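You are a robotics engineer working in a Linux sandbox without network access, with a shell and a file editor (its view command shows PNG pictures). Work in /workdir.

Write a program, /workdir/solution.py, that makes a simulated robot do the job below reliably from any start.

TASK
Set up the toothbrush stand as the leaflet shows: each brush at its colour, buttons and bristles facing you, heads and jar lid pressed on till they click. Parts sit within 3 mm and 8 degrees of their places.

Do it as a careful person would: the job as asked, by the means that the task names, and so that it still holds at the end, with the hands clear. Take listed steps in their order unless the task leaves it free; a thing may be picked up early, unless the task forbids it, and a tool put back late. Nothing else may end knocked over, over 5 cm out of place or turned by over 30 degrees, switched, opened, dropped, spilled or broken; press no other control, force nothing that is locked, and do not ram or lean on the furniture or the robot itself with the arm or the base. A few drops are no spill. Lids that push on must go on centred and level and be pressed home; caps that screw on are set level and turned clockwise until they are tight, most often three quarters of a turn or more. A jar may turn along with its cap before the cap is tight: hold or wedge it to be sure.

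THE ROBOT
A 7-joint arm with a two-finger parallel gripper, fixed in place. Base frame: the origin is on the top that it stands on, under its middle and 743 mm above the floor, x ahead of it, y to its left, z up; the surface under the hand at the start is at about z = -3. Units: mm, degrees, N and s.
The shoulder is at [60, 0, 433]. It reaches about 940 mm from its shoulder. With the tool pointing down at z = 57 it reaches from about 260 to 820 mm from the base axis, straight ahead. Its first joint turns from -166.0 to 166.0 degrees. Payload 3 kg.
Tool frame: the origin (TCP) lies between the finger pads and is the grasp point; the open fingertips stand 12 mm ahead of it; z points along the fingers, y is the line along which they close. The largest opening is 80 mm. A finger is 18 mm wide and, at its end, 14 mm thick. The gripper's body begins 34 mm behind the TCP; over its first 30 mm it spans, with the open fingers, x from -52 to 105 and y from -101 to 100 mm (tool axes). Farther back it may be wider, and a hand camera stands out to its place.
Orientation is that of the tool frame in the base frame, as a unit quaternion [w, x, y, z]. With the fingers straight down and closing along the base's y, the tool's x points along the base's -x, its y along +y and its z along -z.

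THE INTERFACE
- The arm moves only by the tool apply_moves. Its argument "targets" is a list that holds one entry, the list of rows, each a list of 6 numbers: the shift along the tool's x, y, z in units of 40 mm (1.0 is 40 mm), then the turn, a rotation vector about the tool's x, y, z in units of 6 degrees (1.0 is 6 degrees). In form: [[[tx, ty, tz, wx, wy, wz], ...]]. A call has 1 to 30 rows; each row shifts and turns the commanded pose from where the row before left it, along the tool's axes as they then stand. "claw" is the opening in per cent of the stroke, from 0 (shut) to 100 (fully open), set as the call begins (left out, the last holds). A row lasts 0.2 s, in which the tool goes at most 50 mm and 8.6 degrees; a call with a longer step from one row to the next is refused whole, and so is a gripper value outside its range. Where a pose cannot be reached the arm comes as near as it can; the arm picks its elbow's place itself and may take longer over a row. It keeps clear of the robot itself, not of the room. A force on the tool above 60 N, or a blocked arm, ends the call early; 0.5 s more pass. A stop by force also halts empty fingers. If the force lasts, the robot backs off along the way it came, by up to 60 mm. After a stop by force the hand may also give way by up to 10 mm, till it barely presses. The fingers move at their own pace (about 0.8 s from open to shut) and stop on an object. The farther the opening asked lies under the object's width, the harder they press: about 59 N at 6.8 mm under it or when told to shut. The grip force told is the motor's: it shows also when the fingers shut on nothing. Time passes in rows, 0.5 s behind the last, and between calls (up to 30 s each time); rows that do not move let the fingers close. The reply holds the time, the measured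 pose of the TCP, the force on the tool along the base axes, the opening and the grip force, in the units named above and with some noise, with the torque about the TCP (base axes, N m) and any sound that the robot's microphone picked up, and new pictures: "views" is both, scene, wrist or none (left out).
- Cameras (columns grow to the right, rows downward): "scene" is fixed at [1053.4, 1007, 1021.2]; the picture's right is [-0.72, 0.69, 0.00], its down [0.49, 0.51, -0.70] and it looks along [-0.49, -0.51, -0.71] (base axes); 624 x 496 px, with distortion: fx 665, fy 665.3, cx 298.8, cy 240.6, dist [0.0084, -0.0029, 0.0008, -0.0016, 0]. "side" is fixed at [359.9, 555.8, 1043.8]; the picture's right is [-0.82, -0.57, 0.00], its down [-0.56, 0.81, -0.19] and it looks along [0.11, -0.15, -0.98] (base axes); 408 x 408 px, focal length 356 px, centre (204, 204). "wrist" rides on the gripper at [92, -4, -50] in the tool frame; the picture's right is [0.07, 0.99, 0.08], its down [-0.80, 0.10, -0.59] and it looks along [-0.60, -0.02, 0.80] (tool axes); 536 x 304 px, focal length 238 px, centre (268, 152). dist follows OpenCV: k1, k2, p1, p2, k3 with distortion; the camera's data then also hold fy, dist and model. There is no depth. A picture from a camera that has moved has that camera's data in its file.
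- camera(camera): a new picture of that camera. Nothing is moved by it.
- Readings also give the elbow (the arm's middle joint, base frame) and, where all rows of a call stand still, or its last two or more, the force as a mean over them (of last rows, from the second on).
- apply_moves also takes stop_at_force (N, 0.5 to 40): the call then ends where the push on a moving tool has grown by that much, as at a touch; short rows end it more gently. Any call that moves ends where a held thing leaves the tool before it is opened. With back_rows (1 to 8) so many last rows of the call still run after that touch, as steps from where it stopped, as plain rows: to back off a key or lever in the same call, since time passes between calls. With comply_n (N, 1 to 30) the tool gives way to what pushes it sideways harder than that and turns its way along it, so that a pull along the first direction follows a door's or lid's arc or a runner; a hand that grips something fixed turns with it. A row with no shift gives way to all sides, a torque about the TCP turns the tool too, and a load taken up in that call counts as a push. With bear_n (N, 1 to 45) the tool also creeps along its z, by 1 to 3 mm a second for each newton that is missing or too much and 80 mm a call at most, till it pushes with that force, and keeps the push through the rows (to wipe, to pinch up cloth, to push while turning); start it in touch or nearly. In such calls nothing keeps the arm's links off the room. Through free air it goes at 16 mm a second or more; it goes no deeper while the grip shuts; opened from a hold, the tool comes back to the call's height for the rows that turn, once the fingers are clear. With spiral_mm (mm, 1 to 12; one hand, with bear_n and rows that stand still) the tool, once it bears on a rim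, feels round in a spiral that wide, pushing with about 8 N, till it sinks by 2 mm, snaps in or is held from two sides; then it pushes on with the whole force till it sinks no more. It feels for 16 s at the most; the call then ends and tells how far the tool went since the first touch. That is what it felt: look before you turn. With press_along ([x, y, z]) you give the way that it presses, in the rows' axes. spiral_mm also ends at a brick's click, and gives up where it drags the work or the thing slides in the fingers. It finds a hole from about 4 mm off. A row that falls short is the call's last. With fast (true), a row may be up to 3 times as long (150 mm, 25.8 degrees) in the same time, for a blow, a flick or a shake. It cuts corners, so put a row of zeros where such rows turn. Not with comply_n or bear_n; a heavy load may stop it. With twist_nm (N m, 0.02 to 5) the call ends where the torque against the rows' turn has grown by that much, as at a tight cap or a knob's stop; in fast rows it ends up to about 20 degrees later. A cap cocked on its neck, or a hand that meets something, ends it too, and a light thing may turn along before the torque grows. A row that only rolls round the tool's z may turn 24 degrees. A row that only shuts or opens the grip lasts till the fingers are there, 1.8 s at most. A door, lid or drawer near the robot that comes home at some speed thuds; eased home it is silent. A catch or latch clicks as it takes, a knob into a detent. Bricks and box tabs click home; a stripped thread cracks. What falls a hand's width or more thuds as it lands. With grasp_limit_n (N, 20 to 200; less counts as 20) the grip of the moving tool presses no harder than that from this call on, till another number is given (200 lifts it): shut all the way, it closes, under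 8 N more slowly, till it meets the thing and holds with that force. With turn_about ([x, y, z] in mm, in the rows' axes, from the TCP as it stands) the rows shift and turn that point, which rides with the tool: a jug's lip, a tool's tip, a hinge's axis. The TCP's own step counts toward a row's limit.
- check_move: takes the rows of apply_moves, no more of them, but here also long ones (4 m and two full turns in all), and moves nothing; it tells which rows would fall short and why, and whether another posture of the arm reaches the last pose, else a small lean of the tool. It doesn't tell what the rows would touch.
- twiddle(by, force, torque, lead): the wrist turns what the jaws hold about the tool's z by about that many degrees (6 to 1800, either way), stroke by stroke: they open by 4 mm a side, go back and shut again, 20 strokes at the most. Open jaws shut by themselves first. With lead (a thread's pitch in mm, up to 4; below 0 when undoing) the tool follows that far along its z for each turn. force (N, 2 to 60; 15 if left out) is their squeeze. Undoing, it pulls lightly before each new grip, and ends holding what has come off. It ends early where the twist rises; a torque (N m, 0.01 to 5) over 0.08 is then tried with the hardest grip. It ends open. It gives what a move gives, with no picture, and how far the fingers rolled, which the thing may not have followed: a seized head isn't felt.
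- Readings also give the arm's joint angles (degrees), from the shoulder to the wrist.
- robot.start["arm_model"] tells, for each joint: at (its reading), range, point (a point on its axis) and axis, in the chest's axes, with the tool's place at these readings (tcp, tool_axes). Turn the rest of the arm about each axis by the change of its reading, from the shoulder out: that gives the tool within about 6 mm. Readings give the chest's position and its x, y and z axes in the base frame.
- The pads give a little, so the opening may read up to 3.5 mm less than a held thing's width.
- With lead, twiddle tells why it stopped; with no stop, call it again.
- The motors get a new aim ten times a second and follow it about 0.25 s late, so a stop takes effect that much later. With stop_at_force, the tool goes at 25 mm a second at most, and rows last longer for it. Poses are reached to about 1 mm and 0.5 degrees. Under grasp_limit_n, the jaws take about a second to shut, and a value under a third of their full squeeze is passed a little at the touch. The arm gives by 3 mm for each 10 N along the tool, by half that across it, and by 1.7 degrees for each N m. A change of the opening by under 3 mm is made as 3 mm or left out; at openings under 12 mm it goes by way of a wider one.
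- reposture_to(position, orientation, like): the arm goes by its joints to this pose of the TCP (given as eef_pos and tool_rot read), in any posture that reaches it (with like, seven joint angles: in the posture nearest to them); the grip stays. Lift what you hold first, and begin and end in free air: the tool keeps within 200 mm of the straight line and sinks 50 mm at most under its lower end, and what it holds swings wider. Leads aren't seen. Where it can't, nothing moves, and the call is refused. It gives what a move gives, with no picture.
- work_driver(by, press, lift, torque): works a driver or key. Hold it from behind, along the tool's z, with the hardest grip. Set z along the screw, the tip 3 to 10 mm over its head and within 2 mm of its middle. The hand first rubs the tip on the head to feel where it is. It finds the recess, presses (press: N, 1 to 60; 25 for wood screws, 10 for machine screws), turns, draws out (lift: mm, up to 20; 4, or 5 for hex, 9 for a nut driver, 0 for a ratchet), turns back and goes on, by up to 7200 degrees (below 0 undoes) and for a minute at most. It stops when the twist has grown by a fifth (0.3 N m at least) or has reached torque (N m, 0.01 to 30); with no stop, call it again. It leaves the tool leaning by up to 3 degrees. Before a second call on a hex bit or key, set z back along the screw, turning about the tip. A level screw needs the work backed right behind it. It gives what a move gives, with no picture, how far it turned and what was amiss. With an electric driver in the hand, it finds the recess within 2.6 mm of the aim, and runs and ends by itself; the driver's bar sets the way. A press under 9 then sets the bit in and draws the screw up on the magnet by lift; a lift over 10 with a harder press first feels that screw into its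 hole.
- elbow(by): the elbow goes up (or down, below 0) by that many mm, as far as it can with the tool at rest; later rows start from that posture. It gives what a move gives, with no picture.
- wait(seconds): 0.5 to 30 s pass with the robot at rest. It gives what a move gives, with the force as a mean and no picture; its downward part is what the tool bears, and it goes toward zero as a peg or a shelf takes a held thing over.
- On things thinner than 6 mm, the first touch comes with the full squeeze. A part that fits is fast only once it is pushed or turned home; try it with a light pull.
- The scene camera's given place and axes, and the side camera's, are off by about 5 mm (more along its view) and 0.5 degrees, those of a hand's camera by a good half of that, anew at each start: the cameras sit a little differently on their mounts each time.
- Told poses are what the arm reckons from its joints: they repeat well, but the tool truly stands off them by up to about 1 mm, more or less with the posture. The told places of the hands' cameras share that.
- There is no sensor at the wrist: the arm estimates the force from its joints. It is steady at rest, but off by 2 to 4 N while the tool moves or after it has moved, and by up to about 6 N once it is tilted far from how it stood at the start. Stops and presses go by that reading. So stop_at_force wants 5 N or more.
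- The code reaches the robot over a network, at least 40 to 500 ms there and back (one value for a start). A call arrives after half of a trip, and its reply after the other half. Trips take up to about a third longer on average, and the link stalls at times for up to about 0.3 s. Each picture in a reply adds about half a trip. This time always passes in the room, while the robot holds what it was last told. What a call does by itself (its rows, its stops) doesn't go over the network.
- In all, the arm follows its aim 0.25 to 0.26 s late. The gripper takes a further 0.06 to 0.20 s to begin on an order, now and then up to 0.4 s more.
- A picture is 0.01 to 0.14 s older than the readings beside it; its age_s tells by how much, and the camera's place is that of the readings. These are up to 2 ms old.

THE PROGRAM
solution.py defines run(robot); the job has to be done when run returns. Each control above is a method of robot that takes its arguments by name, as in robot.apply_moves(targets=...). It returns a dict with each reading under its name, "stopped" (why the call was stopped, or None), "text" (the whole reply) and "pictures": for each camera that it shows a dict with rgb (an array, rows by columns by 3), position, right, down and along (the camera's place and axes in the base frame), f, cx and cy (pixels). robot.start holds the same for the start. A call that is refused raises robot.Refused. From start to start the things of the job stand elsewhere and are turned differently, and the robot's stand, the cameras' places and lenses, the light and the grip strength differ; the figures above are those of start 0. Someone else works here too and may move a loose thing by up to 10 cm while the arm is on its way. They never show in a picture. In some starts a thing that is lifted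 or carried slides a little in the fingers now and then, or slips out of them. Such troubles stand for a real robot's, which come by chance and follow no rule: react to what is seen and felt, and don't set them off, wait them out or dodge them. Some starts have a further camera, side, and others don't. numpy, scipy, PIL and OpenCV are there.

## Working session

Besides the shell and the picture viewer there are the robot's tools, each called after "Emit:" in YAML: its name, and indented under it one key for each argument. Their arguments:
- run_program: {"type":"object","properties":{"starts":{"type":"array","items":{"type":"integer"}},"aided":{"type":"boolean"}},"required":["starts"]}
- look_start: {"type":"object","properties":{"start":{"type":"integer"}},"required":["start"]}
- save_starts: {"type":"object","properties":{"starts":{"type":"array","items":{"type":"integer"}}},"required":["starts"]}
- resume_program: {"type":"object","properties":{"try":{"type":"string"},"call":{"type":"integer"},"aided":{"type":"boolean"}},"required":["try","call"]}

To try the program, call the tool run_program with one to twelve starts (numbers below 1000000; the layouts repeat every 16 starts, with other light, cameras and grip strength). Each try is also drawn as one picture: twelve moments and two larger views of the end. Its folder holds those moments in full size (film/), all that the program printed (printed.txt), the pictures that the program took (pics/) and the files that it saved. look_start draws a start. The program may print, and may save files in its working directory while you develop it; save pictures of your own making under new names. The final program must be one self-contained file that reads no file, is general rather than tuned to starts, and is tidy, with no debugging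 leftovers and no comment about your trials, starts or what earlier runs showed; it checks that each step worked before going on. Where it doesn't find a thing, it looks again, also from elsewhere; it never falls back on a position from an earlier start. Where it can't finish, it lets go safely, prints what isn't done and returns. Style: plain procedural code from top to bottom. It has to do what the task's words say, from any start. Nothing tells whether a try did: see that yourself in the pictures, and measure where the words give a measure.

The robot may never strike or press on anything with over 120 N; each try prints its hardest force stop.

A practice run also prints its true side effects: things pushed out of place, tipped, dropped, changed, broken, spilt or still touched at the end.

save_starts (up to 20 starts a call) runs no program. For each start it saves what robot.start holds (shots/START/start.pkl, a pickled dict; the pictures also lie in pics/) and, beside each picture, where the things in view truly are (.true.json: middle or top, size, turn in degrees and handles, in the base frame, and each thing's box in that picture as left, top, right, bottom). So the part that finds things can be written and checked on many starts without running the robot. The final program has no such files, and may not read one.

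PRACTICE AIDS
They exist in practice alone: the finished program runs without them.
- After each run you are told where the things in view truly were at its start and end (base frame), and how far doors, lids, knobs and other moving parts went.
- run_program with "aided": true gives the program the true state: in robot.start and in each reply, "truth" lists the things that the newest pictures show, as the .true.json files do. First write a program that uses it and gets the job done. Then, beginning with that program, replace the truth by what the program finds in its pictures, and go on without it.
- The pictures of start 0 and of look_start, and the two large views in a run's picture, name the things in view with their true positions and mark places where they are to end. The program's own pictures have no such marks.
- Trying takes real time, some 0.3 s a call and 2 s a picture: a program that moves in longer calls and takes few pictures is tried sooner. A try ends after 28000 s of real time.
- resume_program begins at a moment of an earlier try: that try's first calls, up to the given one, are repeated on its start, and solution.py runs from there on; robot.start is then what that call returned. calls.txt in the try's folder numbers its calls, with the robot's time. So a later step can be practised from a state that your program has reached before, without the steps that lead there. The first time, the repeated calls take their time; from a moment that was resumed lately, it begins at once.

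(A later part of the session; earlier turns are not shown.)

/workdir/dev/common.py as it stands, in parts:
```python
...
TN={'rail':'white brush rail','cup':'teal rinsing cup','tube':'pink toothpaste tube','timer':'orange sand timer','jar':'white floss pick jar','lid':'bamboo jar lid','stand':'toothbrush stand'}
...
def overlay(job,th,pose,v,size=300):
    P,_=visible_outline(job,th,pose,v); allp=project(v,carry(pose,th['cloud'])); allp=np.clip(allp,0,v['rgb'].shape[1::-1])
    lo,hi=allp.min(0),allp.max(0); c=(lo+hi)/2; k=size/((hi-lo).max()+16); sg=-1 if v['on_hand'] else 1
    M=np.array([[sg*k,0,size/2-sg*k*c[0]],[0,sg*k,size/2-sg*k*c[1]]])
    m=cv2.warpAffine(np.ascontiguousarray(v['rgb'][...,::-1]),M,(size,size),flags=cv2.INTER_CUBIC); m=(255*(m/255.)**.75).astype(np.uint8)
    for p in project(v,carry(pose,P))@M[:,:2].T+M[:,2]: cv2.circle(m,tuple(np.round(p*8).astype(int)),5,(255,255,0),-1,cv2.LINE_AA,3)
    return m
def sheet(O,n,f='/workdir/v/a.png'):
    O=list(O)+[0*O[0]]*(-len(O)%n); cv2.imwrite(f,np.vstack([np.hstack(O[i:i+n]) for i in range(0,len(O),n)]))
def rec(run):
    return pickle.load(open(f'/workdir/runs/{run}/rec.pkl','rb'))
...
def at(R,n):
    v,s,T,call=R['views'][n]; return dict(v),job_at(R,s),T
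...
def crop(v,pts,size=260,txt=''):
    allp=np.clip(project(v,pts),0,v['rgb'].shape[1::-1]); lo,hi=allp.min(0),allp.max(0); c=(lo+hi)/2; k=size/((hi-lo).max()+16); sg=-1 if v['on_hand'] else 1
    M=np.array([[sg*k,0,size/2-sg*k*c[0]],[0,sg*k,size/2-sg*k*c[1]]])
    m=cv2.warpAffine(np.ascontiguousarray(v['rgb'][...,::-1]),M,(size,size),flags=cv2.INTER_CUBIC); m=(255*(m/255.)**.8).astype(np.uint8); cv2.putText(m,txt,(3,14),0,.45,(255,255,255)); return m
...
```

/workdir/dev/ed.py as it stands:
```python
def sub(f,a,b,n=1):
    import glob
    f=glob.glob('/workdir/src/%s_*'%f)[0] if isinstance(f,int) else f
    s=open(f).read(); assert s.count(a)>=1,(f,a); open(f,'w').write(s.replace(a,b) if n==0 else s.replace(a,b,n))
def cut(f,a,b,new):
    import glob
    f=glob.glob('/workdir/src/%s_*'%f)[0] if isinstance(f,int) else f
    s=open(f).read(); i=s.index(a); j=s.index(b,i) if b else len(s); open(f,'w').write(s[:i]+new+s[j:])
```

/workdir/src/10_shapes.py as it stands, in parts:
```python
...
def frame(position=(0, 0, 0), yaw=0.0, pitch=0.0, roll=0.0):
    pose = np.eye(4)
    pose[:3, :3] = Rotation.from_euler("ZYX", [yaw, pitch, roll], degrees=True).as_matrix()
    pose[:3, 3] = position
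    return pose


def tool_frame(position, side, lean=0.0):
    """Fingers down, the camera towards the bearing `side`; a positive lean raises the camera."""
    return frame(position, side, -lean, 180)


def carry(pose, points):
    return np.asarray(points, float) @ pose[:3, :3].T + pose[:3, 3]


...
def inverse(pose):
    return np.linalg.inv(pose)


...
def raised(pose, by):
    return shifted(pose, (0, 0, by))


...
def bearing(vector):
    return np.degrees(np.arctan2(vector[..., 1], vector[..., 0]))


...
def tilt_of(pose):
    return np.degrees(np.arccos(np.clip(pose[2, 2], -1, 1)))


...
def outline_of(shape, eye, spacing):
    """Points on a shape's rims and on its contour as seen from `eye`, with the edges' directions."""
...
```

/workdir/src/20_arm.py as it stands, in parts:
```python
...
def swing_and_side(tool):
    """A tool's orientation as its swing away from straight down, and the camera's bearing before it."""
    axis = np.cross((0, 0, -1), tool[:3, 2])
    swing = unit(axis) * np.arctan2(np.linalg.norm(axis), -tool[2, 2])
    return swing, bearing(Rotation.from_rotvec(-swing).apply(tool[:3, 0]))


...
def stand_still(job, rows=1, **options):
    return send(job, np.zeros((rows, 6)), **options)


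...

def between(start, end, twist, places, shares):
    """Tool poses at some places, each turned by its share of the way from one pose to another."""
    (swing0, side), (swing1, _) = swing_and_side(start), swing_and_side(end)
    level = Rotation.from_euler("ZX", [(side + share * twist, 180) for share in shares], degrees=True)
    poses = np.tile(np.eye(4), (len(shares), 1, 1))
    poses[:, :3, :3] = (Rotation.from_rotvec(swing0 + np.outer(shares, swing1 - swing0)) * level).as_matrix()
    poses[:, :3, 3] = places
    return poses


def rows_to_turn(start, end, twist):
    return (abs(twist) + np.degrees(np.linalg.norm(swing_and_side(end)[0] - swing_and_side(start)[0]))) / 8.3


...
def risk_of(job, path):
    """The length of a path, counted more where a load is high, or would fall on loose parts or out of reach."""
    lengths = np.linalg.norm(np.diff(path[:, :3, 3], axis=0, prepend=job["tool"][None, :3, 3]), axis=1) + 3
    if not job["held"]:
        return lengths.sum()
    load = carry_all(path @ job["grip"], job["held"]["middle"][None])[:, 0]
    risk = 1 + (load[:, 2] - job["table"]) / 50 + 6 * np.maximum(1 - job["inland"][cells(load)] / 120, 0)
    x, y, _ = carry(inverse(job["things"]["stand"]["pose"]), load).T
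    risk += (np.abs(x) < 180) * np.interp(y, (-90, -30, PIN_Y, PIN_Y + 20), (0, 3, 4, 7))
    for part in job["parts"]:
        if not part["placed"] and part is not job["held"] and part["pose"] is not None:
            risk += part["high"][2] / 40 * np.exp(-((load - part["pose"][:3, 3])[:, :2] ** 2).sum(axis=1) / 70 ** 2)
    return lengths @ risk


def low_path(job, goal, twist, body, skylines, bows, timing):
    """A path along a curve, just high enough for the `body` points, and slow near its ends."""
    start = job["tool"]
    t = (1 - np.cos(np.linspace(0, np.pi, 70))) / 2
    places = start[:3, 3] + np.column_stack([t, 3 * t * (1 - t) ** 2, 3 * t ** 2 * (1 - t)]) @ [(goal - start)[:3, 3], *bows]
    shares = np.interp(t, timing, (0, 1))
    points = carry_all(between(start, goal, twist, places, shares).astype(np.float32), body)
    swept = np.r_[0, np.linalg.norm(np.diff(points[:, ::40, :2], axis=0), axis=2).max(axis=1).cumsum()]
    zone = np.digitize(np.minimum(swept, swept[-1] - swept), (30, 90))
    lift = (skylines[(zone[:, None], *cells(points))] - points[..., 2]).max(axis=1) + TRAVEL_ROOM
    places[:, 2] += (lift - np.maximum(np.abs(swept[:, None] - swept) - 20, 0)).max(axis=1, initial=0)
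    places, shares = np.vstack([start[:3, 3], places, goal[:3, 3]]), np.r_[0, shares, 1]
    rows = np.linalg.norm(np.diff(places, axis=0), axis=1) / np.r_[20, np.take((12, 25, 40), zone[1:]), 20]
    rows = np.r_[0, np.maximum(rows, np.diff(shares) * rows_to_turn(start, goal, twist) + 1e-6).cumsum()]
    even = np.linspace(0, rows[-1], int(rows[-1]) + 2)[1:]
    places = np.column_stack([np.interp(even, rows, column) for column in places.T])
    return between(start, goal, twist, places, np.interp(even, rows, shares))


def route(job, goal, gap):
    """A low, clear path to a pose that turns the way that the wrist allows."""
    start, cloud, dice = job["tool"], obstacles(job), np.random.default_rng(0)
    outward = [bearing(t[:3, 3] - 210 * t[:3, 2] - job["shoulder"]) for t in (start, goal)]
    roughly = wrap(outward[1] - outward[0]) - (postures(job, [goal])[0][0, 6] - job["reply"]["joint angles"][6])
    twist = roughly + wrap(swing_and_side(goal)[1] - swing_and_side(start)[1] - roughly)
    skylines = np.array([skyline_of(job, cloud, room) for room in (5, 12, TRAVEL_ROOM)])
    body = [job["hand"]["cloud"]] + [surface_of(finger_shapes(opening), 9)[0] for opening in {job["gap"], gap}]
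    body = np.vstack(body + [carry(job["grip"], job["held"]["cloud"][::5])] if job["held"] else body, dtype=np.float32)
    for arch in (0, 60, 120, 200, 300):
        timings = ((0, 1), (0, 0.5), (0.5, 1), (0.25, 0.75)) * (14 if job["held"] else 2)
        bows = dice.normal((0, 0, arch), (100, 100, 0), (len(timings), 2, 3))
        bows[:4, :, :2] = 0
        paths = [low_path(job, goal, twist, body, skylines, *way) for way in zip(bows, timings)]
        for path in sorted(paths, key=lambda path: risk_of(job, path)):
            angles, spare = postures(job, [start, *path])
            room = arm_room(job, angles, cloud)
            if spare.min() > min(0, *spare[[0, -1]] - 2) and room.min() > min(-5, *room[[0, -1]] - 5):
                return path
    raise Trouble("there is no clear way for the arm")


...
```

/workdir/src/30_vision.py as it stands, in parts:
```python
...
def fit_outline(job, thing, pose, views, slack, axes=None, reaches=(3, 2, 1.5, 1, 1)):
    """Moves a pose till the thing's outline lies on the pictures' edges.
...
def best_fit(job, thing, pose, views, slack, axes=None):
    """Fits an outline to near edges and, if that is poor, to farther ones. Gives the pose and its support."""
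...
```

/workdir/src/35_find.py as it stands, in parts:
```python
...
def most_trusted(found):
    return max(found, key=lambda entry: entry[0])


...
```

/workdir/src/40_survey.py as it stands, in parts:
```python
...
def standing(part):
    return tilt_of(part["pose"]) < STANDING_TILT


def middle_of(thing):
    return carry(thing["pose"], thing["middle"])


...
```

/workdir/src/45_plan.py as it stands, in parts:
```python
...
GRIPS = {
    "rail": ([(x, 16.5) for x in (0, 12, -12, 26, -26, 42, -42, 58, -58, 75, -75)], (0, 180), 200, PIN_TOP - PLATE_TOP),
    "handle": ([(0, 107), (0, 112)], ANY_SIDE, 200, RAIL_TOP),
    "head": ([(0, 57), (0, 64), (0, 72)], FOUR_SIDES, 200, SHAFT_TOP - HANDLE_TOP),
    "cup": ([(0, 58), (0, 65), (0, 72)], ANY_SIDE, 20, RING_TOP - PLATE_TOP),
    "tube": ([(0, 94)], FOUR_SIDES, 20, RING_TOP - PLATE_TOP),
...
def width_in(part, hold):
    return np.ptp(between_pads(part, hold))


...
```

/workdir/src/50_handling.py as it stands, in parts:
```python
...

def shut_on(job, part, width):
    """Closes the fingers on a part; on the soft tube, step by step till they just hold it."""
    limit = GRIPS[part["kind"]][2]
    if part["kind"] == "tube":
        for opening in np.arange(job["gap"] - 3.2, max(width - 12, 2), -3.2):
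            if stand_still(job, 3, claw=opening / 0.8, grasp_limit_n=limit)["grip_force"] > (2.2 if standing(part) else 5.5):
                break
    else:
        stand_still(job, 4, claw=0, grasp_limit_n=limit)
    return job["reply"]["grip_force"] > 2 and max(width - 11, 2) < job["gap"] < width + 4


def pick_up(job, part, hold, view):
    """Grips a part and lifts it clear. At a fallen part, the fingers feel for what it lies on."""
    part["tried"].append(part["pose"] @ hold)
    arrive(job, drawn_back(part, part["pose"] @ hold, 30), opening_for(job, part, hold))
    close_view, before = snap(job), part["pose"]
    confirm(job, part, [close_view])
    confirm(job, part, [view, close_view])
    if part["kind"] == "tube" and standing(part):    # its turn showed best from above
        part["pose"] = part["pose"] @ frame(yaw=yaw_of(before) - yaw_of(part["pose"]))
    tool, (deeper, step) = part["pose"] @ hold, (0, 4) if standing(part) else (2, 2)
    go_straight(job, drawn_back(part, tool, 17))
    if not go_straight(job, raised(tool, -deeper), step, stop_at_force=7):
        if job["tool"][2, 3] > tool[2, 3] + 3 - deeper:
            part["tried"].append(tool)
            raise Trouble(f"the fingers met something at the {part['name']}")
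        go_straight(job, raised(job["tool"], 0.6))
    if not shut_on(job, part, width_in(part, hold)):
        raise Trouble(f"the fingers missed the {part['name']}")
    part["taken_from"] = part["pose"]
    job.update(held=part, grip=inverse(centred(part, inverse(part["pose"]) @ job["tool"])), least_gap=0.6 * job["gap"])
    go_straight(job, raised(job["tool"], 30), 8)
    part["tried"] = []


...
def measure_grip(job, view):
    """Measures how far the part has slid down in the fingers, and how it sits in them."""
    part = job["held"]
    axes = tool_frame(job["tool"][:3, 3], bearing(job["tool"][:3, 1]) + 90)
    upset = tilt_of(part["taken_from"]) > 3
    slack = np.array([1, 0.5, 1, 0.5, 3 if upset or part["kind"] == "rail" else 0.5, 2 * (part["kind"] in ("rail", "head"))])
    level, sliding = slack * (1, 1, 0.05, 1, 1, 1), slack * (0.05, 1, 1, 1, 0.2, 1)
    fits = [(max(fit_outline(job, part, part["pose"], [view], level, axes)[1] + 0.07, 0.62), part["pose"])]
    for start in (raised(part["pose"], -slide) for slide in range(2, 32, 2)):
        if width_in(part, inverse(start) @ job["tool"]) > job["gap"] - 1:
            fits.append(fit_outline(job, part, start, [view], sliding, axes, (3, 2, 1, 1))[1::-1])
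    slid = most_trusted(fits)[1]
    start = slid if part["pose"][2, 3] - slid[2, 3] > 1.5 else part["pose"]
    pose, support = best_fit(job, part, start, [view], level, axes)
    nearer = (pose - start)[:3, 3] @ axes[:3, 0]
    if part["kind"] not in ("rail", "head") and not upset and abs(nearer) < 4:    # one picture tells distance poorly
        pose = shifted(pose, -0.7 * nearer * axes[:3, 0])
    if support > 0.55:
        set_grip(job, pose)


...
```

```bash
cd /workdir && cat src/30_vision.py | sed -n 95,254p
```

```text
    grey = np.log(np.mean([view["rgb"] for view in views], axis=(0, 3), dtype=np.float32) + 5)
    camera = dict(views[0], pose=mount)
    steps, found = np.arange(-9, 9.01, 0.1), []
    for side, (point, outward) in product((-1, 1), FINGERTIP_EDGES):
        point, outward = np.multiply(point, (1, side, 1)), np.multiply(outward, (1, side, 1))
        edge = project(camera, point + np.outer(np.linspace(-3, 3, 9), np.cross(outward, (1, 0, 0))))
        normal = unit(edge[-1] - edge[0])[::-1] * (1, -1)
        normal *= np.sign(normal @ (project(camera, point + outward) - edge[4]))
        profile = pick_out(grey, edge[:, None] + np.outer(steps, normal), cv2.INTER_CUBIC).mean(axis=0)
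        rise = profile[10:] - profile[:-10]
        if rise.max() > 0.12:
            found.append((point, edge[4] + steps[5 + rise.argmax()] * normal, normal))
    return found


def calibrate(job, views):
    """Finds how the hand camera truly sits and corrects the views. Gives the features' places."""
    pairs, rays = matched_features(views)
    told = np.array([view["told"] for view in views])
    focal = views[0]["focal"][0]
    likely = np.tile([0.4, 0.4, 0.4, 0.06, 0.06, 0.06], (len(views) + 1, 1))
    likely[0] = 3, 3, 4, 0.4, 0.4, 0.4

    def cameras(errors):
        mount, *arm = (small_move(e) for e in errors.reshape(-1, 6) * likely[:len(errors) // 6])
        return told @ mount @ (np.array(arm) if arm else np.eye(4))

    def mount(errors):
        return job["mount"] @ small_move(errors[:6] * likely[0])

    def misfit(errors, used, noise, tips):
        miss = crossings(cameras(errors), pairs[used], rays[used])[0] * focal / noise
        camera = dict(views[0], pose=mount(errors))
        beside = [(project(camera, point) - pixel) @ normal for point, pixel, normal in tips]
        return np.r_[np.sign(miss) * np.sqrt(np.log1p(miss ** 2)), 6 * np.arcsinh(beside), errors]

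    errors, tips = np.zeros(6), []
    for limit, noise, size in ((8, 1.5, 6), (3, 0.5, 6), (1.5, 0.3, likely.size)):
        used = np.abs(crossings(cameras(errors), pairs, rays)[0]) * focal < limit
        errors = np.pad(errors, (0, size - len(errors)))
        errors = least_squares(misfit, errors, args=(used, noise, tips), max_nfev=20).x
        tips = fingertip_edges(views, mount(errors))
    job["camera_error"] = small_move(errors[:6] * likely[0])
    for view, pose in zip(views, cameras(errors)):
        view["pose"] = pose
        view.pop("open", None)
    miss, places, steepness = crossings(cameras(errors), pairs, rays)
    return places[(np.abs(miss) * focal < 0.7) & (steepness > 0.15)]


# ---------------------------------------------------------------- measuring by outlines

def hidden(things, points, eye):
    """Which points lie behind one of the things."""
    behind = np.zeros(len(points), bool)
    for thing in things:
        to_local = inverse(thing["pose"])
        start = carry(to_local, points)
        way = carry(to_local, eye) - start
        length, way = np.linalg.norm(way, axis=1), unit(way) + 1e-9
        walls = np.stack([(thing["low"] - start) / way, (thing["high"] - start) / way])
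        enter, leave = np.maximum(walls.min(0).max(1), 0.6), np.minimum(walls.max(0).min(1), length)
        through = np.flatnonzero((enter < leave) & ~behind)
        if len(through):
            depth = enter[through, None] + np.outer((leave - enter)[through], np.linspace(0, 1, 28) ** 1.5)
            samples = start[through, None] + depth[..., None] * way[through, None]
            behind[through] = distance_to(thing["shape"], samples).min(axis=1) < -0.25
    return behind


def others(job, *things):
    """The things with known places, apart from these."""
    names = [thing["name"] for thing in things]
    return [t for name, t in job["things"].items() if name not in names and t["pose"] is not None]


def grain_of(view):
    """The step between two pixels that a picture's grain alone may cause."""
    if "grain" not in view:
        steps = np.diff(cv2.blur(np.float32(view["rgb"]), (1, 3)), axis=1)
        view["grain"] = 0.5 + 1.5 * np.median(np.linalg.norm(steps, axis=2))
    return view["grain"]


def nearest_edges(view, pixels, normals, reach):
    """How far along each normal the most likely edge lies, and how clear it is (0 to 1)."""
    steps = np.arange(-reach - 1, reach + 1.01, 0.25)
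    across = pixels[:, None] + normals[:, None] * steps[:, None]
    along = (normals[:, ::-1] * (0.8, -0.8))[:, None]
    image = view["rgb"].astype(np.float32)
    profile = sum(pick_out(image, across + k * along, cv2.INTER_CUBIC) for k in (-1, 0, 1)) / 3
    slope = np.linalg.norm(profile[:, 4:] - profile[:, :-4], axis=2)
    before, here, after = slope[:, :-2], slope[:, 1:-1], slope[:, 2:]
    peak = here * ((here > before) & (here >= after))
    offset = steps[3:-3] + 0.125 * (before - after) / np.minimum(before - 2 * here + after, -1e-6) * (peak > 0)
    best = np.arange(len(pixels)), (np.minimum(peak, 50) * np.exp(-1.4 * (offset / reach) ** 2)).argmax(axis=1)
    return offset[best], np.interp(peak[best] / grain_of(view), (1, 5), (0, 1))


def fit_outline(job, thing, pose, views, slack, axes=None, reaches=(3, 2, 1.5, 1, 1)):
    """Moves a pose till the thing's outline lies on the pictures' edges.

    `slack` is the likely error of the pose along and about `axes`, then of the size in per cent.
    Gives the pose, the share of the outline that met an edge, and the size factor.
    """
    axes = frame(pose[:3, 3]) if axes is None else axes
    slack = np.maximum(np.pad(np.array(slack, float), (0, 7 - len(slack))), 1e-3)
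    change, support = np.zeros(7), 0.0

    def moved(by):
        return axes @ small_move(by) @ inverse(axes) @ pose

    def drawn(view, points, by):
        return project(view, carry(moved(by), points * (1 + by[6] / 100)))

    for number, reach in enumerate(reaches):
        if number % 2 == 0:
            outlines = [(view, *visible_outline(job, thing, moved(change), view)) for view in views]
            outlines = [outline for outline in outlines if len(outline[1]) > 5]
            if not outlines:
                return pose, 0.0, 1.0
        effects, offsets, weights = [], [], []
        for view, points, directions in outlines:
            pixels = drawn(view, points, change)
            normals = unit(drawn(view, points + 0.1 * directions, change) - pixels)[:, ::-1] * (1, -1)
            offset, weight = nearest_edges(view, pixels, normals, reach)
            effects.append(np.column_stack([((drawn(view, points, change + nudge) - pixels) * normals).sum(1) * 100
                                            for nudge in np.eye(7) / 100]))
            offsets.append(offset)
            weights.append(weight)
        effect, offset, weight = np.vstack(effects), np.concatenate(offsets), np.concatenate(weights)
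        step = np.zeros(7)
        for _ in range(6):
            trust = weight / (1 + ((offset - effect @ step) / (0.35 * reach)) ** 2)
            step = np.linalg.solve(effect.T @ (effect * trust[:, None]) + np.diag(slack ** -2),
                                   effect.T @ (trust * offset) - change / slack ** 2)
        change += step
        support = np.mean(np.minimum(3 * weight, 1) * (np.abs(offset - effect @ step) < 0.7))
    return moved(change), support, 1 + change[6] / 100


def best_fit(job, thing, pose, views, slack, axes=None):
    """Fits an outline to near edges and, if that is poor, to farther ones. Gives the pose and its support."""
    fits = []
    for first in ((), (6, 4), (12, 9, 6, 4)):
        fits.append(fit_outline(job, thing, pose, views, slack, axes, first + (3, 2, 1.5, 1, 1))[:2])
        if fits[-1][1] > SURE:
            break
    return max(fits, key=lambda fit: fit[1] + 0.04 * (fit is fits[0]))


def visible_outline(job, thing, pose, view):
    """The part of a thing's outline that a picture can show, in the thing's own frame."""
    eye = view["pose"][:3, 3]
    pixel = np.linalg.norm(carry(pose, thing["middle"]) - eye) / view["focal"][0]
    points, directions = outline_of(thing["shape"], carry(inverse(pose), eye), max(1.0, 2 * pixel))
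    placed = carry(pose, points)
    shown = pick_out(open_pixels(view), project(view, placed)) > 0.99
    shown[shown] = ~hidden(others(job, thing) + [dict(thing, pose=pose)], placed[shown], eye)
    return points[shown], directions[shown]
```

```bash
cd /workdir && cat > dev/t_a.py <<'EOF'
exec(open('/workdir/dev/common.py').read())
O=[]
for r,n in (('021_start74',70),('021_start61',108),('021_start74',100)):
    R=rec(r); v,job,T=at(R,n); p=job['held']; O.append(overlay(job,p,p['pose'],v,330)); 
    O.append(crop(v,carry(p['pose'],p['cloud']),330))
    measure_grip(job,v); O.append(overlay(job,p,p['pose'],v,330))
sheet(O,3)
EOF
python dev/t_a.py
```

```text
(no output)
```

View /workdir/v/a.png

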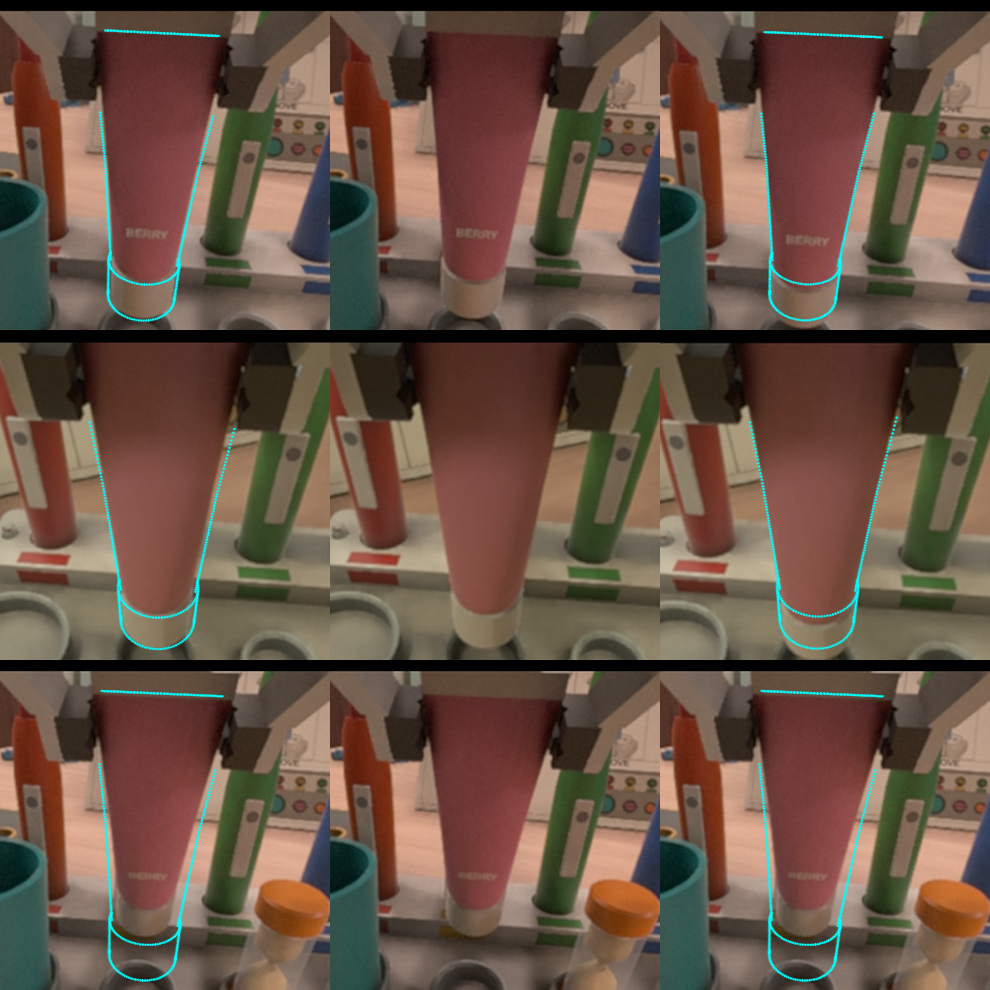

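```bash
cd /workdir && python - <<'EOF'
exec(open('dev/ed.py').read())
sub(30,'''    points, directions = outline_of(thing["shape"], carry(inverse(pose), eye), max(1.0, 2 * pixel))
''','''    squeezed = thing is job["held"] and thing["kind"] == "tube"    # then only its cap keeps its shape
    shape = thing["shape"][:1] if squeezed else thing["shape"]
    points, directions = outline_of(shape, carry(inverse(pose), eye), max(1.0, 2 * pixel))
''')
cut(50,'def shut_on','def pick_up','''def shut_on(job, part, width):
    """Closes the fingers on a part; on the soft tube, in small steps till they just hold it."""
    for opening in width + np.array([2.8, -0.4, -3.6, -6.6]) if part["kind"] == "tube" else [0]:
        stand_still(job, 3, claw=max(opening, 0) / 0.8, grasp_limit_n=GRIPS[part["kind"]][2])
        if stand_still(job)["grip_force"] > (1.5 if opening < width - 2 else 3):
            return max(width - 11, 2) < job["gap"] < width + 4
    return False


''')
cut(50,'    fits = [(max(fit_outline(job, part, part["pose"], [view], level','    pose, support = best_fit(job, part, start','''    fits = [(max(fit_outline(job, part, part["pose"], [view], level, axes)[1] + 0.07, 0.62), part["pose"])]
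    starts = [raised(part["pose"], -slide) for slide in range(2, 32, 2)]
    if part["kind"] == "tube":    # it is held so lightly that it may also swing, or be pushed up
        starts += [raised(part["pose"], push) for push in range(2, 14, 2)]
        starts += [axes @ frame(pitch=swing) @ inverse(axes) @ part["pose"] for swing in range(-19, 20, 2)]
    for start in starts:
        if width_in(part, inverse(start) @ job["tool"]) > job["gap"] - 1:
            fits.append(fit_outline(job, part, start, [view], sliding, axes, (3, 2, 1, 1))[1::-1])
    slid = most_trusted(fits)[1]
    start = slid if np.linalg.norm((slid - part["pose"])[:3, 3]) > 1.8 else part["pose"]
''')
cut(20,'def between','def rows_to_turn','''def between(start, end, twist, places, shares, steady=False):
    """Tool poses at some places, each turned by its share of the way from one pose to another.

    When steady, the tool's lean turns along with its twist, so that a load stays upright.
    """
    (swing0, side), (swing1, _) = swing_and_side(start), swing_and_side(frame(yaw=-twist * steady) @ end)
    level = Rotation.from_euler("ZX", [(side + share * twist * (not steady), 180) for share in shares], degrees=True)
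    about = Rotation.from_rotvec(np.outer(shares, (0, 0, twist * steady)), degrees=True)
    poses = np.tile(np.eye(4), (len(shares), 1, 1))
    poses[:, :3, :3] = (about * Rotation.from_rotvec(swing0 + np.outer(shares, swing1 - swing0)) * level).as_matrix()
    poses[:, :3, 3] = places
    return poses


''')
sub(20,'def low_path(job, goal, twist, body, skylines, bows, timing):','def low_path(job, goal, twist, body, skylines, bows, timing, steady):')
sub(20,'between(start, goal, twist, places, shares).astype','between(start, goal, twist, places, shares, steady).astype')
sub(20,'np.interp(even, rows, shares))','np.interp(even, rows, shares), steady)')
sub(20,'''        timings = ((0, 1), (0, 0.5), (0.5, 1), (0.25, 0.75)) * (14 if job["held"] else 2)
        bows = dice.normal((0, 0, arch), (100, 100, 0), (len(timings), 2, 3))
        bows[:4, :, :2] = 0
        paths = [low_path(job, goal, twist, body, skylines, *way) for way in zip(bows, timings)]
''','''        bows = dice.normal((0, 0, arch), (100, 100, 0), (9 if job["held"] else 2, len(styles), 2, 3))
        bows[0, ..., :2] = 0
        paths = [low_path(job, goal, twist, body, skylines, bow, *style) for row in bows for bow, style in zip(row, styles)]
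''')
sub(20,'''    for arch in (0, 60''','''    styles = list(product(((0, 1), (0, 0.5), (0.5, 1), (0.25, 0.75)), {False, bool(job["held"])}))
    for arch in (0, 60''')
sub(20,'counted more where a load is high, or would','counted more where a load is high or tilted, or would')
sub(20,'''    x, y, _ = carry(inverse(job["things"]["stand"]''','''    risk += (1 - (path @ job["grip"])[:, 2, 2]) * (200 if job["held"]["kind"] == "tube" else 10) * standing(job["held"])
    x, y, _ = carry(inverse(job["things"]["stand"]''')
EOF
cat > dev/t_a.py <<'EOF'
exec(open('/workdir/dev/common.py').read())
for d in sorted(glob.glob('/workdir/runs/0[12]*/rec.pkl'))[12:]:
    r=d.split('/')[-2]; R=rec(r)
    for n,(v,s,T,c) in enumerate(R['views']):
        if s['held']=='tube':
            v,job,T=at(R,n); p=job['held']; t=T[TN['tube']]
            if tilt_of(p['pose'])>20: continue
            ax=tool_frame((0,0,0),bearing(job['tool'][:3,1])+90)[:3,:3]
            e0=(middle_of(p)-t['centre'])@ax; p0=p['pose']; s0=fit_outline(job,p,p0,[v],(1,1,.1))[1]; measure_grip(job,v); e1=(middle_of(p)-t['centre'])@ax
            print(r,n,e0.round(1),e1.round(1),((p['pose']-p0)[:3,3]@ax).round(1),t.get('tilt'),'%.1f %.2f %.2f'%(tilt_of(p['pose']),s0,fit_outline(job,p,p['pose'],[v],(1,1,.1))[1]))
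EOF
python dev/t_a.py | sed 's/  */ /g'
```

```text
015_start5 74 [-0.8 0.6 0.3] [-1. 0.4 0.3] [-0.6 -0.4 -0. ] 0 0.2 0.69 0.62
015_start7 66 [ 0.1 -0.1 0. ] [-5.9 0.3 -0.7] [-14.1 0.7 -1.4] 0 9.2 0.48 0.63
016_start32 69 [ 0.3 -0.1 0.9] [-4.7 -1. 1.5] [-11.7 -1.6 0.3] 0 6.7 0.52 0.72
016_start33 69 [-16.4 -1.1 2.9] [-16.4 -1.1 2.9] [0. 0. 0.] 25 0.1 0.00 0.00
016_start36 62 [-0.8 -0.2 0.5] [0.2 0.1 0.3] [ 1.7 0.6 -0.2] 1 1.1 0.90 0.89
016_start36 76 [-0.1 0.7 0.5] [-2.1 0.5 1.8] [-4.8 -0.5 1.2] 1 2.8 0.43 0.64
016_start40 90 [0.3 0.2 0.3] [-7.3 0.1 2.9] [-17.8 -0.3 1.6] 0 10.8 0.56 0.70
016_start44 90 [ 0.8 -0.4 0.3] [ 1.2 0. -0.4] [ 4.9 0.6 -1. ] 1 5.3 0.49 0.82
016_start44 96 [-0.3 -0.4 0.2] [-0.3 -0.4 0.2] [0. 0. 0.] 0 0.2 0.52 0.52
017_start33 69 [ 1.3 -1.3 0.7] [ 1.3 -1.1 0.7] [-0.1 0.2 -0. ] 1 0.3 0.93 0.95
017_start38 66 [-0.6 0.2 -0.7] [-0.6 0.2 -0.7] [0. 0. 0.] 1 0.4 0.50 0.50
017_start41 76 [ 1.1 1.1 -0.8] [0.5 0.6 0.3] [-1.7 -0.8 1.1] 0 1.3 0.60 0.74
017_start45 63 [ 1. 0.4 -0.7] [ 0.9 0.2 -0.7] [-0.4 -0.3 -0. ] 0 0.5 0.60 0.60
018_start48 61 [ 0.6 -1.1 -0.3] [ 0.8 -1. -0.3] [-0. 0.1 -0. ] 0 0.4 0.81 0.85
018_start51 53 [-0.4 0.9 0.6] [-6.6 0.8 -0.2] [-14.5 -0. -1.5] 0 9.2 0.52 0.62
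018_start54 52 [-0.3 -0.4 0.9] [-0.3 -0.4 0.9] [0. 0. 0.] 0 0.3 0.46 0.46
018_start57 57 [ 0.5 -0.9 0. ] [ 0.3 -1.1 0. ] [-0.4 -0.3 -0. ] 1 0.5 0.60 0.62
019_start50 60 [ 0.3 -0.1 0.1] [-0.3 -0.2 1.2] [-1.7 -0. 1.1] 0 1.0 0.66 0.83
019_start52 57 [0.4 0.5 0.2] [-1.7 -0. 1.8] [-4.8 -1. 1.5] 1 3.3 0.51 0.71
019_start53 53 [-0.5 -0.1 -0.7] [-0.6 -0.9 -0.7] [-0.2 -1.3 -0. ] 0 0.3 0.58 0.66
019_start55 57 [-0.2 -0.2 0.5] [-2.2 0.1 2.7] [-4.6 0.5 2.1] 0 2.9 0.64 0.79
019_start56 63 [ 0.7 0.3 -0.1] [ 1.2 0.3 -2.2] [ 1.1 -0.1 -2.2] 0 0.6 0.82 0.85
019_start58 57 [-0.5 0.7 0.7] [-0.6 0.4 0.7] [-0.3 -0.4 0. ] 0 0.3 0.61 0.58
019_start59 66 [ 0.3 -1.3 0.4] [-0.1 -1.1 0.4] [-0.4 0.2 -0. ] 0 0.2 0.72 0.69
019_start60 58 [-0. 1.2 1.4] [-0. 1.2 1.4] [-0.3 0.1 -0. ] 0 0.4 0.60 0.61
019_start61 56 [ 1.4 -0.6 -0.4] [-4.9 0.1 -1.4] [-14.6 1.4 -1.6] 1 8.9 0.43 0.68
019_start62 59 [ 0.9 0.5 -0.7] [ 0.9 0.5 -0.7] [0. 0. 0.] 0 0.2 0.46 0.46
020_start35 46 [0. 0.8 0.4] [0.1 1.3 0.4] [-0.2 0.8 -0. ] 0 0.4 0.51 0.58
021_start61 108 [ 0.7 -0.5 -0.7] [ 0.7 -0.5 -0.7] [0. 0. 0.] 0 0.1 0.49 0.49
021_start63 57 [ 0.1 -0.7 -0.4] [ 0.1 -0.7 -0.4] [-0. 0.1 -0. ] 0 0.2 0.96 0.97
021_start64 64 [-0.9 -0.6 0.1] [-1.4 -0.6 2. ] [-1.6 0.1 1.9] 0 1.2 0.73 0.88
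021_start65 53 [ 1.3 -0.3 0.3] [ 1.1 0. 24.2] [-0.5 0.5 23.9] 1 0.5 0.91 0.97
021_start66 66 [0.3 0.2 1.3] [0.3 0.2 1.3] [0. 0. 0.] 0 0.3 0.46 0.46
021_start69 61 [ 0.1 -0.4 -0.4] [-2. -0.4 1.4] [-4.8 -0. 1.7] 0 3.1 0.52 0.73
021_start74 70 [-0.2 0. 0.7] [-0.2 0. 0.7] [0. 0. 0.] 0 0.2 0.40 0.40
021_start74 71 [-5.1 -0.7 13.6] [-5.1 -0.4 5.4] [ 0.1 0.5 -8.2] 1 0.4 0.28 0.82
021_start74 94 [1.3 0.2 0.9] [ 1.4 -0.6 6.9] [ 0.5 -1.4 6.1] 1 0.9 0.78 1.00
021_start74 100 [12.7 -0.2 1.5] [0.6 0.2 1.4] [-28.3 0.4 -2.5] 14 16.9 0.21 0.78
```

```bash
cd /workdir && cp /tmp/src_v5/30_vision.py src/ && cat > dev/t_b.py <<'EOF'
exec(open('/workdir/dev/common.py').read())
_vo=visible_outline; S=[1]
def visible_outline(job,t,p,v):
    a,b=_vo(job,t,p,v); return a*(S[0],1,1),b
for d in sorted(glob.glob('/workdir/runs/0[12]*/rec.pkl'))[12:]:
    r=d.split('/')[-2]; R=rec(r)
    for n,(v,s,T,c) in enumerate(R['views']):
        if s['held']=='tube':
            v,job,T=at(R,n); p=job['held']; t=T[TN['tube']]
            if tilt_of(p['pose'])>20: continue
            out=[]
            for S[0] in np.arange(1,.79,-.025): out.append(fit_outline(job,p,p['pose'],[v],(.3,.3,.1,.3,.3),None,(1.5,1,1))[1])
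            print(r,n,'%.2f'%(job['gap']/width_in(p,inverse(job['grip']))),s['reply']['grip_force'],'%.2f'%(1-.025*np.argmax(out)),(np.array(out)*100).astype(int))
EOF
python dev/t_b.py | sed 's/  */ /g'
```

```text
015_start5 74 0.89 15.7 0.95 [62 77 87 87 77 70 65 47 43]
015_start7 66 0.87 4.0 0.90 [21 21 42 60 76 70 56 51 34]
016_start32 69 0.88 5.6 0.93 [64 67 74 87 77 87 67 72 68]
016_start33 69 0.97 5.2 0.80 [21 21 21 20 22 22 21 22 23]
016_start36 62 1.02 6.9 0.97 [42 50 38 44 36 30 24 25 25]
016_start36 76 0.90 49.5 0.95 [44 59 63 59 50 51 43 36 41]
016_start40 90 0.90 2.8 0.93 [56 66 73 75 63 61 57 45 38]
016_start44 90 0.98 5.7 0.90 [48 55 64 73 84 74 60 56 49]
016_start44 96 0.91 4.2 0.93 [57 53 67 87 69 54 55 47 35]
017_start33 69 0.94 4.2 0.88 [74 77 75 68 68 77 76 72 60]
017_start38 66 0.93 3.9 0.95 [60 78 78 66 45 38 33 28 22]
017_start41 76 0.97 2.7 0.97 [57 61 40 41 36 27 26 28 21]
017_start45 63 0.96 7.6 0.97 [59 69 57 46 41 42 38 34 30]
018_start48 61 0.97 5.4 1.00 [85 78 67 51 46 41 38 38 36]
018_start51 53 0.87 3.8 0.93 [38 51 71 80 77 62 61 40 39]
018_start54 52 0.90 5.8 0.93 [47 55 63 75 50 55 42 39 34]
018_start57 57 0.90 9.1 0.93 [56 66 73 85 82 71 62 54 44]
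019_start50 60 0.96 6.4 1.00 [81 80 69 59 57 52 41 39 33]
019_start52 57 0.94 7.8 0.97 [66 78 67 59 58 54 53 40 37]
019_start53 53 0.90 6.5 0.93 [54 61 68 79 71 65 54 43 39]
019_start55 57 0.95 3.0 0.97 [62 78 69 65 56 51 51 43 40]
019_start56 63 0.92 1.9 1.00 [81 79 78 81 63 61 52 46 42]
019_start58 57 0.95 5.5 0.97 [60 63 43 43 38 38 26 24 19]
019_start59 66 0.97 6.9 1.00 [67 63 48 44 37 37 31 29 26]
019_start60 58 0.96 7.7 0.97 [67 68 54 56 48 45 41 34 29]
019_start61 56 0.89 8.5 0.90 [24 43 49 68 76 63 51 36 35]
019_start62 59 0.88 17.3 0.93 [51 50 57 69 66 43 52 49 41]
020_start35 46 0.92 5.4 0.97 [50 68 68 61 52 40 38 31 28]
021_start61 108 0.91 7.8 0.93 [37 46 66 83 57 61 52 34 26]
021_start63 57 0.94 7.2 0.95 [83 86 93 92 90 69 72 76 59]
021_start64 64 0.97 5.8 1.00 [79 69 65 56 44 41 39 37 36]
021_start65 53 0.95 7.4 0.95 [65 67 72 55 58 49 44 45 43]
021_start66 66 0.93 3.1 0.97 [41 64 58 49 32 31 29 24 24]
021_start69 61 0.94 2.0 0.97 [69 87 71 67 55 55 48 46 43]
021_start74 70 0.92 6.7 0.95 [32 57 78 70 56 59 40 42 42]
021_start74 71 0.91 2.2 0.97 [34 37 30 29 17 15 8 9 8]
021_start74 94 0.92 12.2 0.88 [44 44 49 53 57 60 59 58 58]
021_start74 100 0.96 2.1 0.80 [11 12 12 13 15 16 18 17 22]
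```

```bash
cd /workdir && python - <<'EOF'
exec(open('dev/ed.py').read())
sub(30,'''    return points[shown], directions[shown]
''','''    if thing is job["held"]:
        points = points - job["squash"] * np.outer(points @ job["grip"][1, :3], job["grip"][1, :3])
    return points[shown], directions[shown]
''')
sub(50,'''least_gap=0.6 * job["gap"])
''','''least_gap=0.6 * job["gap"])
    job["squash"] = max(1 - (job["gap"] + 1.2) / width_in(part, hold), 0) if part["kind"] == "tube" else 0.0
''')
sub('dev/t_a.py',"            ax=tool","            job['squash']=max(1-(job['gap']+1.2)/width_in(p,inverse(job['grip'])),0)\n            ax=tool")
EOF
python dev/t_a.py | sed 's/  */ /g'; grep -n -A14 "^def new_job" src/*
```

```text
015_start5 74 [-0.8 0.6 0.3] [-0.2 0.4 0.3] [-0.2 -0.3 -0. ] 0 0.5 0.83 0.96
015_start7 66 [ 0.1 -0.1 0. ] [0.3 0. 0. ] [-0.3 0.2 -0. ] 0 0.7 0.73 0.76
016_start32 69 [ 0.3 -0.1 0.9] [ 0.3 -0.4 0.9] [-0.1 -0.6 -0. ] 0 0.2 0.84 0.86
016_start33 69 [-16.4 -1.1 2.9] [-16.4 -1.1 2.9] [0. 0. 0.] 25 0.1 0.21 0.21
016_start36 62 [-0.8 -0.2 0.5] [0.7 0. 0.5] [ 1.5 0.7 -0. ] 1 0.9 0.49 0.59
016_start36 76 [-0.1 0.7 0.5] [-0.3 0.3 0.5] [-0.1 -0.7 -0. ] 1 0.7 0.57 0.62
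016_start40 90 [0.3 0.2 0.3] [ 0.9 -0.1 0.3] [-0.1 -0.5 0. ] 0 0.7 0.72 0.83
016_start44 90 [ 0.8 -0.4 0.3] [ 1.5 -0.2 -0. ] [ 2.2 0.4 -0.4] 1 2.0 0.43 0.53
016_start44 96 [-0.3 -0.4 0.2] [ 0.6 -0.7 0.2] [-0.1 -0.1 -0. ] 0 1.2 0.68 0.88
017_start33 69 [ 1.3 -1.3 0.7] [ 1.5 -1.1 0.7] [-0. 0.2 -0. ] 1 0.3 0.79 0.76
017_start38 66 [-0.6 0.2 -0.7] [-0.1 0.3 -0.7] [-0.3 0.4 -0. ] 1 0.7 0.61 0.79
017_start41 76 [ 1.1 1.1 -0.8] [ 1.2 0.7 -0.8] [-0.2 -0.8 -0. ] 0 0.6 0.62 0.65
017_start45 63 [ 1. 0.4 -0.7] [ 1.2 0.4 -0.7] [-0.4 -0.2 0. ] 0 0.9 0.66 0.73
018_start48 61 [ 0.6 -1.1 -0.3] [ 0.8 -1.2 -0.3] [ 0.1 -0. -0. ] 0 0.3 0.80 0.82
018_start51 53 [-0.4 0.9 0.6] [0.3 0.7 0.6] [-0.2 -0.5 -0. ] 0 1.0 0.71 0.91
018_start54 52 [-0.3 -0.4 0.9] [ 0.5 -0.6 0.8] [ 0.1 -0.4 -0. ] 0 0.8 0.74 0.75
018_start57 57 [ 0.5 -0.9 0. ] [ 1.2 -0.6 0. ] [-0.1 0.4 0. ] 1 0.9 0.72 0.88
019_start50 60 [ 0.3 -0.1 0.1] [ 0.9 -0.2 0.1] [-0.2 -0.2 0. ] 0 0.7 0.77 0.91
019_start52 57 [0.4 0.5 0.2] [0.2 0. 0.2] [-0.3 -0.8 -0. ] 1 0.6 0.75 0.74
019_start53 53 [-0.5 -0.1 -0.7] [ 0.4 -0.4 -0.7] [ 0. -0.3 0. ] 0 1.0 0.79 0.86
019_start55 57 [-0.2 -0.2 0.5] [ 0.8 -0.3 0.5] [-0.2 0.2 0. ] 0 1.3 0.71 0.84
019_start56 63 [ 0.7 0.3 -0.1] [ 1. 0.3 -0.1] [-0.3 -0.1 -0. ] 0 0.8 0.79 0.87
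019_start58 57 [-0.5 0.7 0.7] [0.2 0.6 0.7] [-0.1 -0.2 -0. ] 0 0.9 0.56 0.66
019_start59 66 [ 0.3 -1.3 0.4] [ 0.9 -1.1 0.4] [-0.3 0.2 0. ] 0 1.1 0.67 0.78
019_start60 58 [-0. 1.2 1.4] [0.2 1.2 1.4] [-0.3 -0. -0. ] 0 0.6 0.68 0.74
019_start61 56 [ 1.4 -0.6 -0.4] [ 1.4 -0.4 -0.4] [-0.3 0.1 -0. ] 1 0.3 0.80 0.79
019_start62 59 [ 0.9 0.5 -0.7] [ 0.5 -0.2 0. ] [-1.6 -0.8 0.7] 0 1.1 0.66 0.86
020_start35 46 [0. 0.8 0.4] [0.2 0.8 0.4] [-0.3 -0. -0. ] 0 0.4 0.75 0.76
021_start61 108 [ 0.7 -0.5 -0.7] [ 0.9 -0.1 -0.7] [-0.1 0.5 0. ] 0 0.3 0.80 0.79
021_start63 57 [ 0.1 -0.7 -0.4] [ 0.3 -0.4 -0.4] [0. 0.2 0. ] 0 0.2 0.82 0.90
021_start64 64 [-0.9 -0.6 0.1] [-0.7 -0.6 0.1] [ 0. -0.2 -0. ] 0 0.2 0.79 0.80
021_start65 53 [ 1.3 -0.3 0.3] [1.3 0.3 0.3] [-0.1 0.8 -0. ] 1 0.4 0.69 0.69
021_start66 66 [0.3 0.2 1.3] [0.8 0.2 1.3] [-0.3 0.1 -0. ] 0 0.6 0.58 0.71
021_start69 61 [ 0.1 -0.4 -0.4] [ 0.4 -0.4 -0.4] [-0.2 0.1 -0. ] 0 0.8 0.84 0.90
021_start74 70 [-0.2 0. 0.7] [0.2 0.1 0.7] [-0.3 -0.1 0. ] 0 0.8 0.80 0.83
021_start74 71 [-5.1 -0.7 13.6] [-5.1 -0.7 13.6] [0. 0. 0.] 1 0.1 0.33 0.33
021_start74 94 [1.3 0.2 0.9] [ 1.1 -0.6 0.8] [ 0.6 -1. -0.1] 1 1.0 0.50 0.54
021_start74 100 [12.7 -0.2 1.5] [ 0.1 -0.1 0.2] [-27.9 0.3 -3.5] 14 16.0 0.18 0.81
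src/40_survey.py:5:def new_job(robot):
src/40_survey.py-6-    job = {"robot": robot, "clicks": 0, "held": None, "waiting": None, "grip": None, "table": 0.0, "size": 1.0,
src/40_survey.py-7-           "camera_error": np.eye(4), "parts": [], "holes": {},
src/40_survey.py-8-           "floor": np.full(table_grid((0, 0), MAP_REACH, 0, MAP_CELL).shape[:2], LEAFLET_HEIGHT + 40, np.float32),
src/40_survey.py-9-           "things": {"robot": new_thing("robot", ROBOT_MOUNT, np.eye(4), spacing=14)}}
src/40_survey.py-10-    note(job, robot.start)
src/40_survey.py-11-    job["first_tool"] = job["tool"]
src/40_survey.py-12-    job["shoulder"] = np.add(robot.start["chest position"], robot.start["arm_model"]["point"][0])
src/40_survey.py-13-    job["mount"] = inverse(job["tool"]) @ new_view(job, robot.start["pictures"]["wrist"], True)["told"]
src/40_survey.py-14-    job["hand"] = new_thing("hand", hand_shape(job["mount"][:3, 3]), spacing=11)
src/40_survey.py-15-    return job
src/40_survey.py-16-
src/40_survey.py-17-
src/40_survey.py-18-def new_parts(job):
src/40_survey.py-19-    """The loose parts in the leaflet's order, each with the name of what it goes on."""
```

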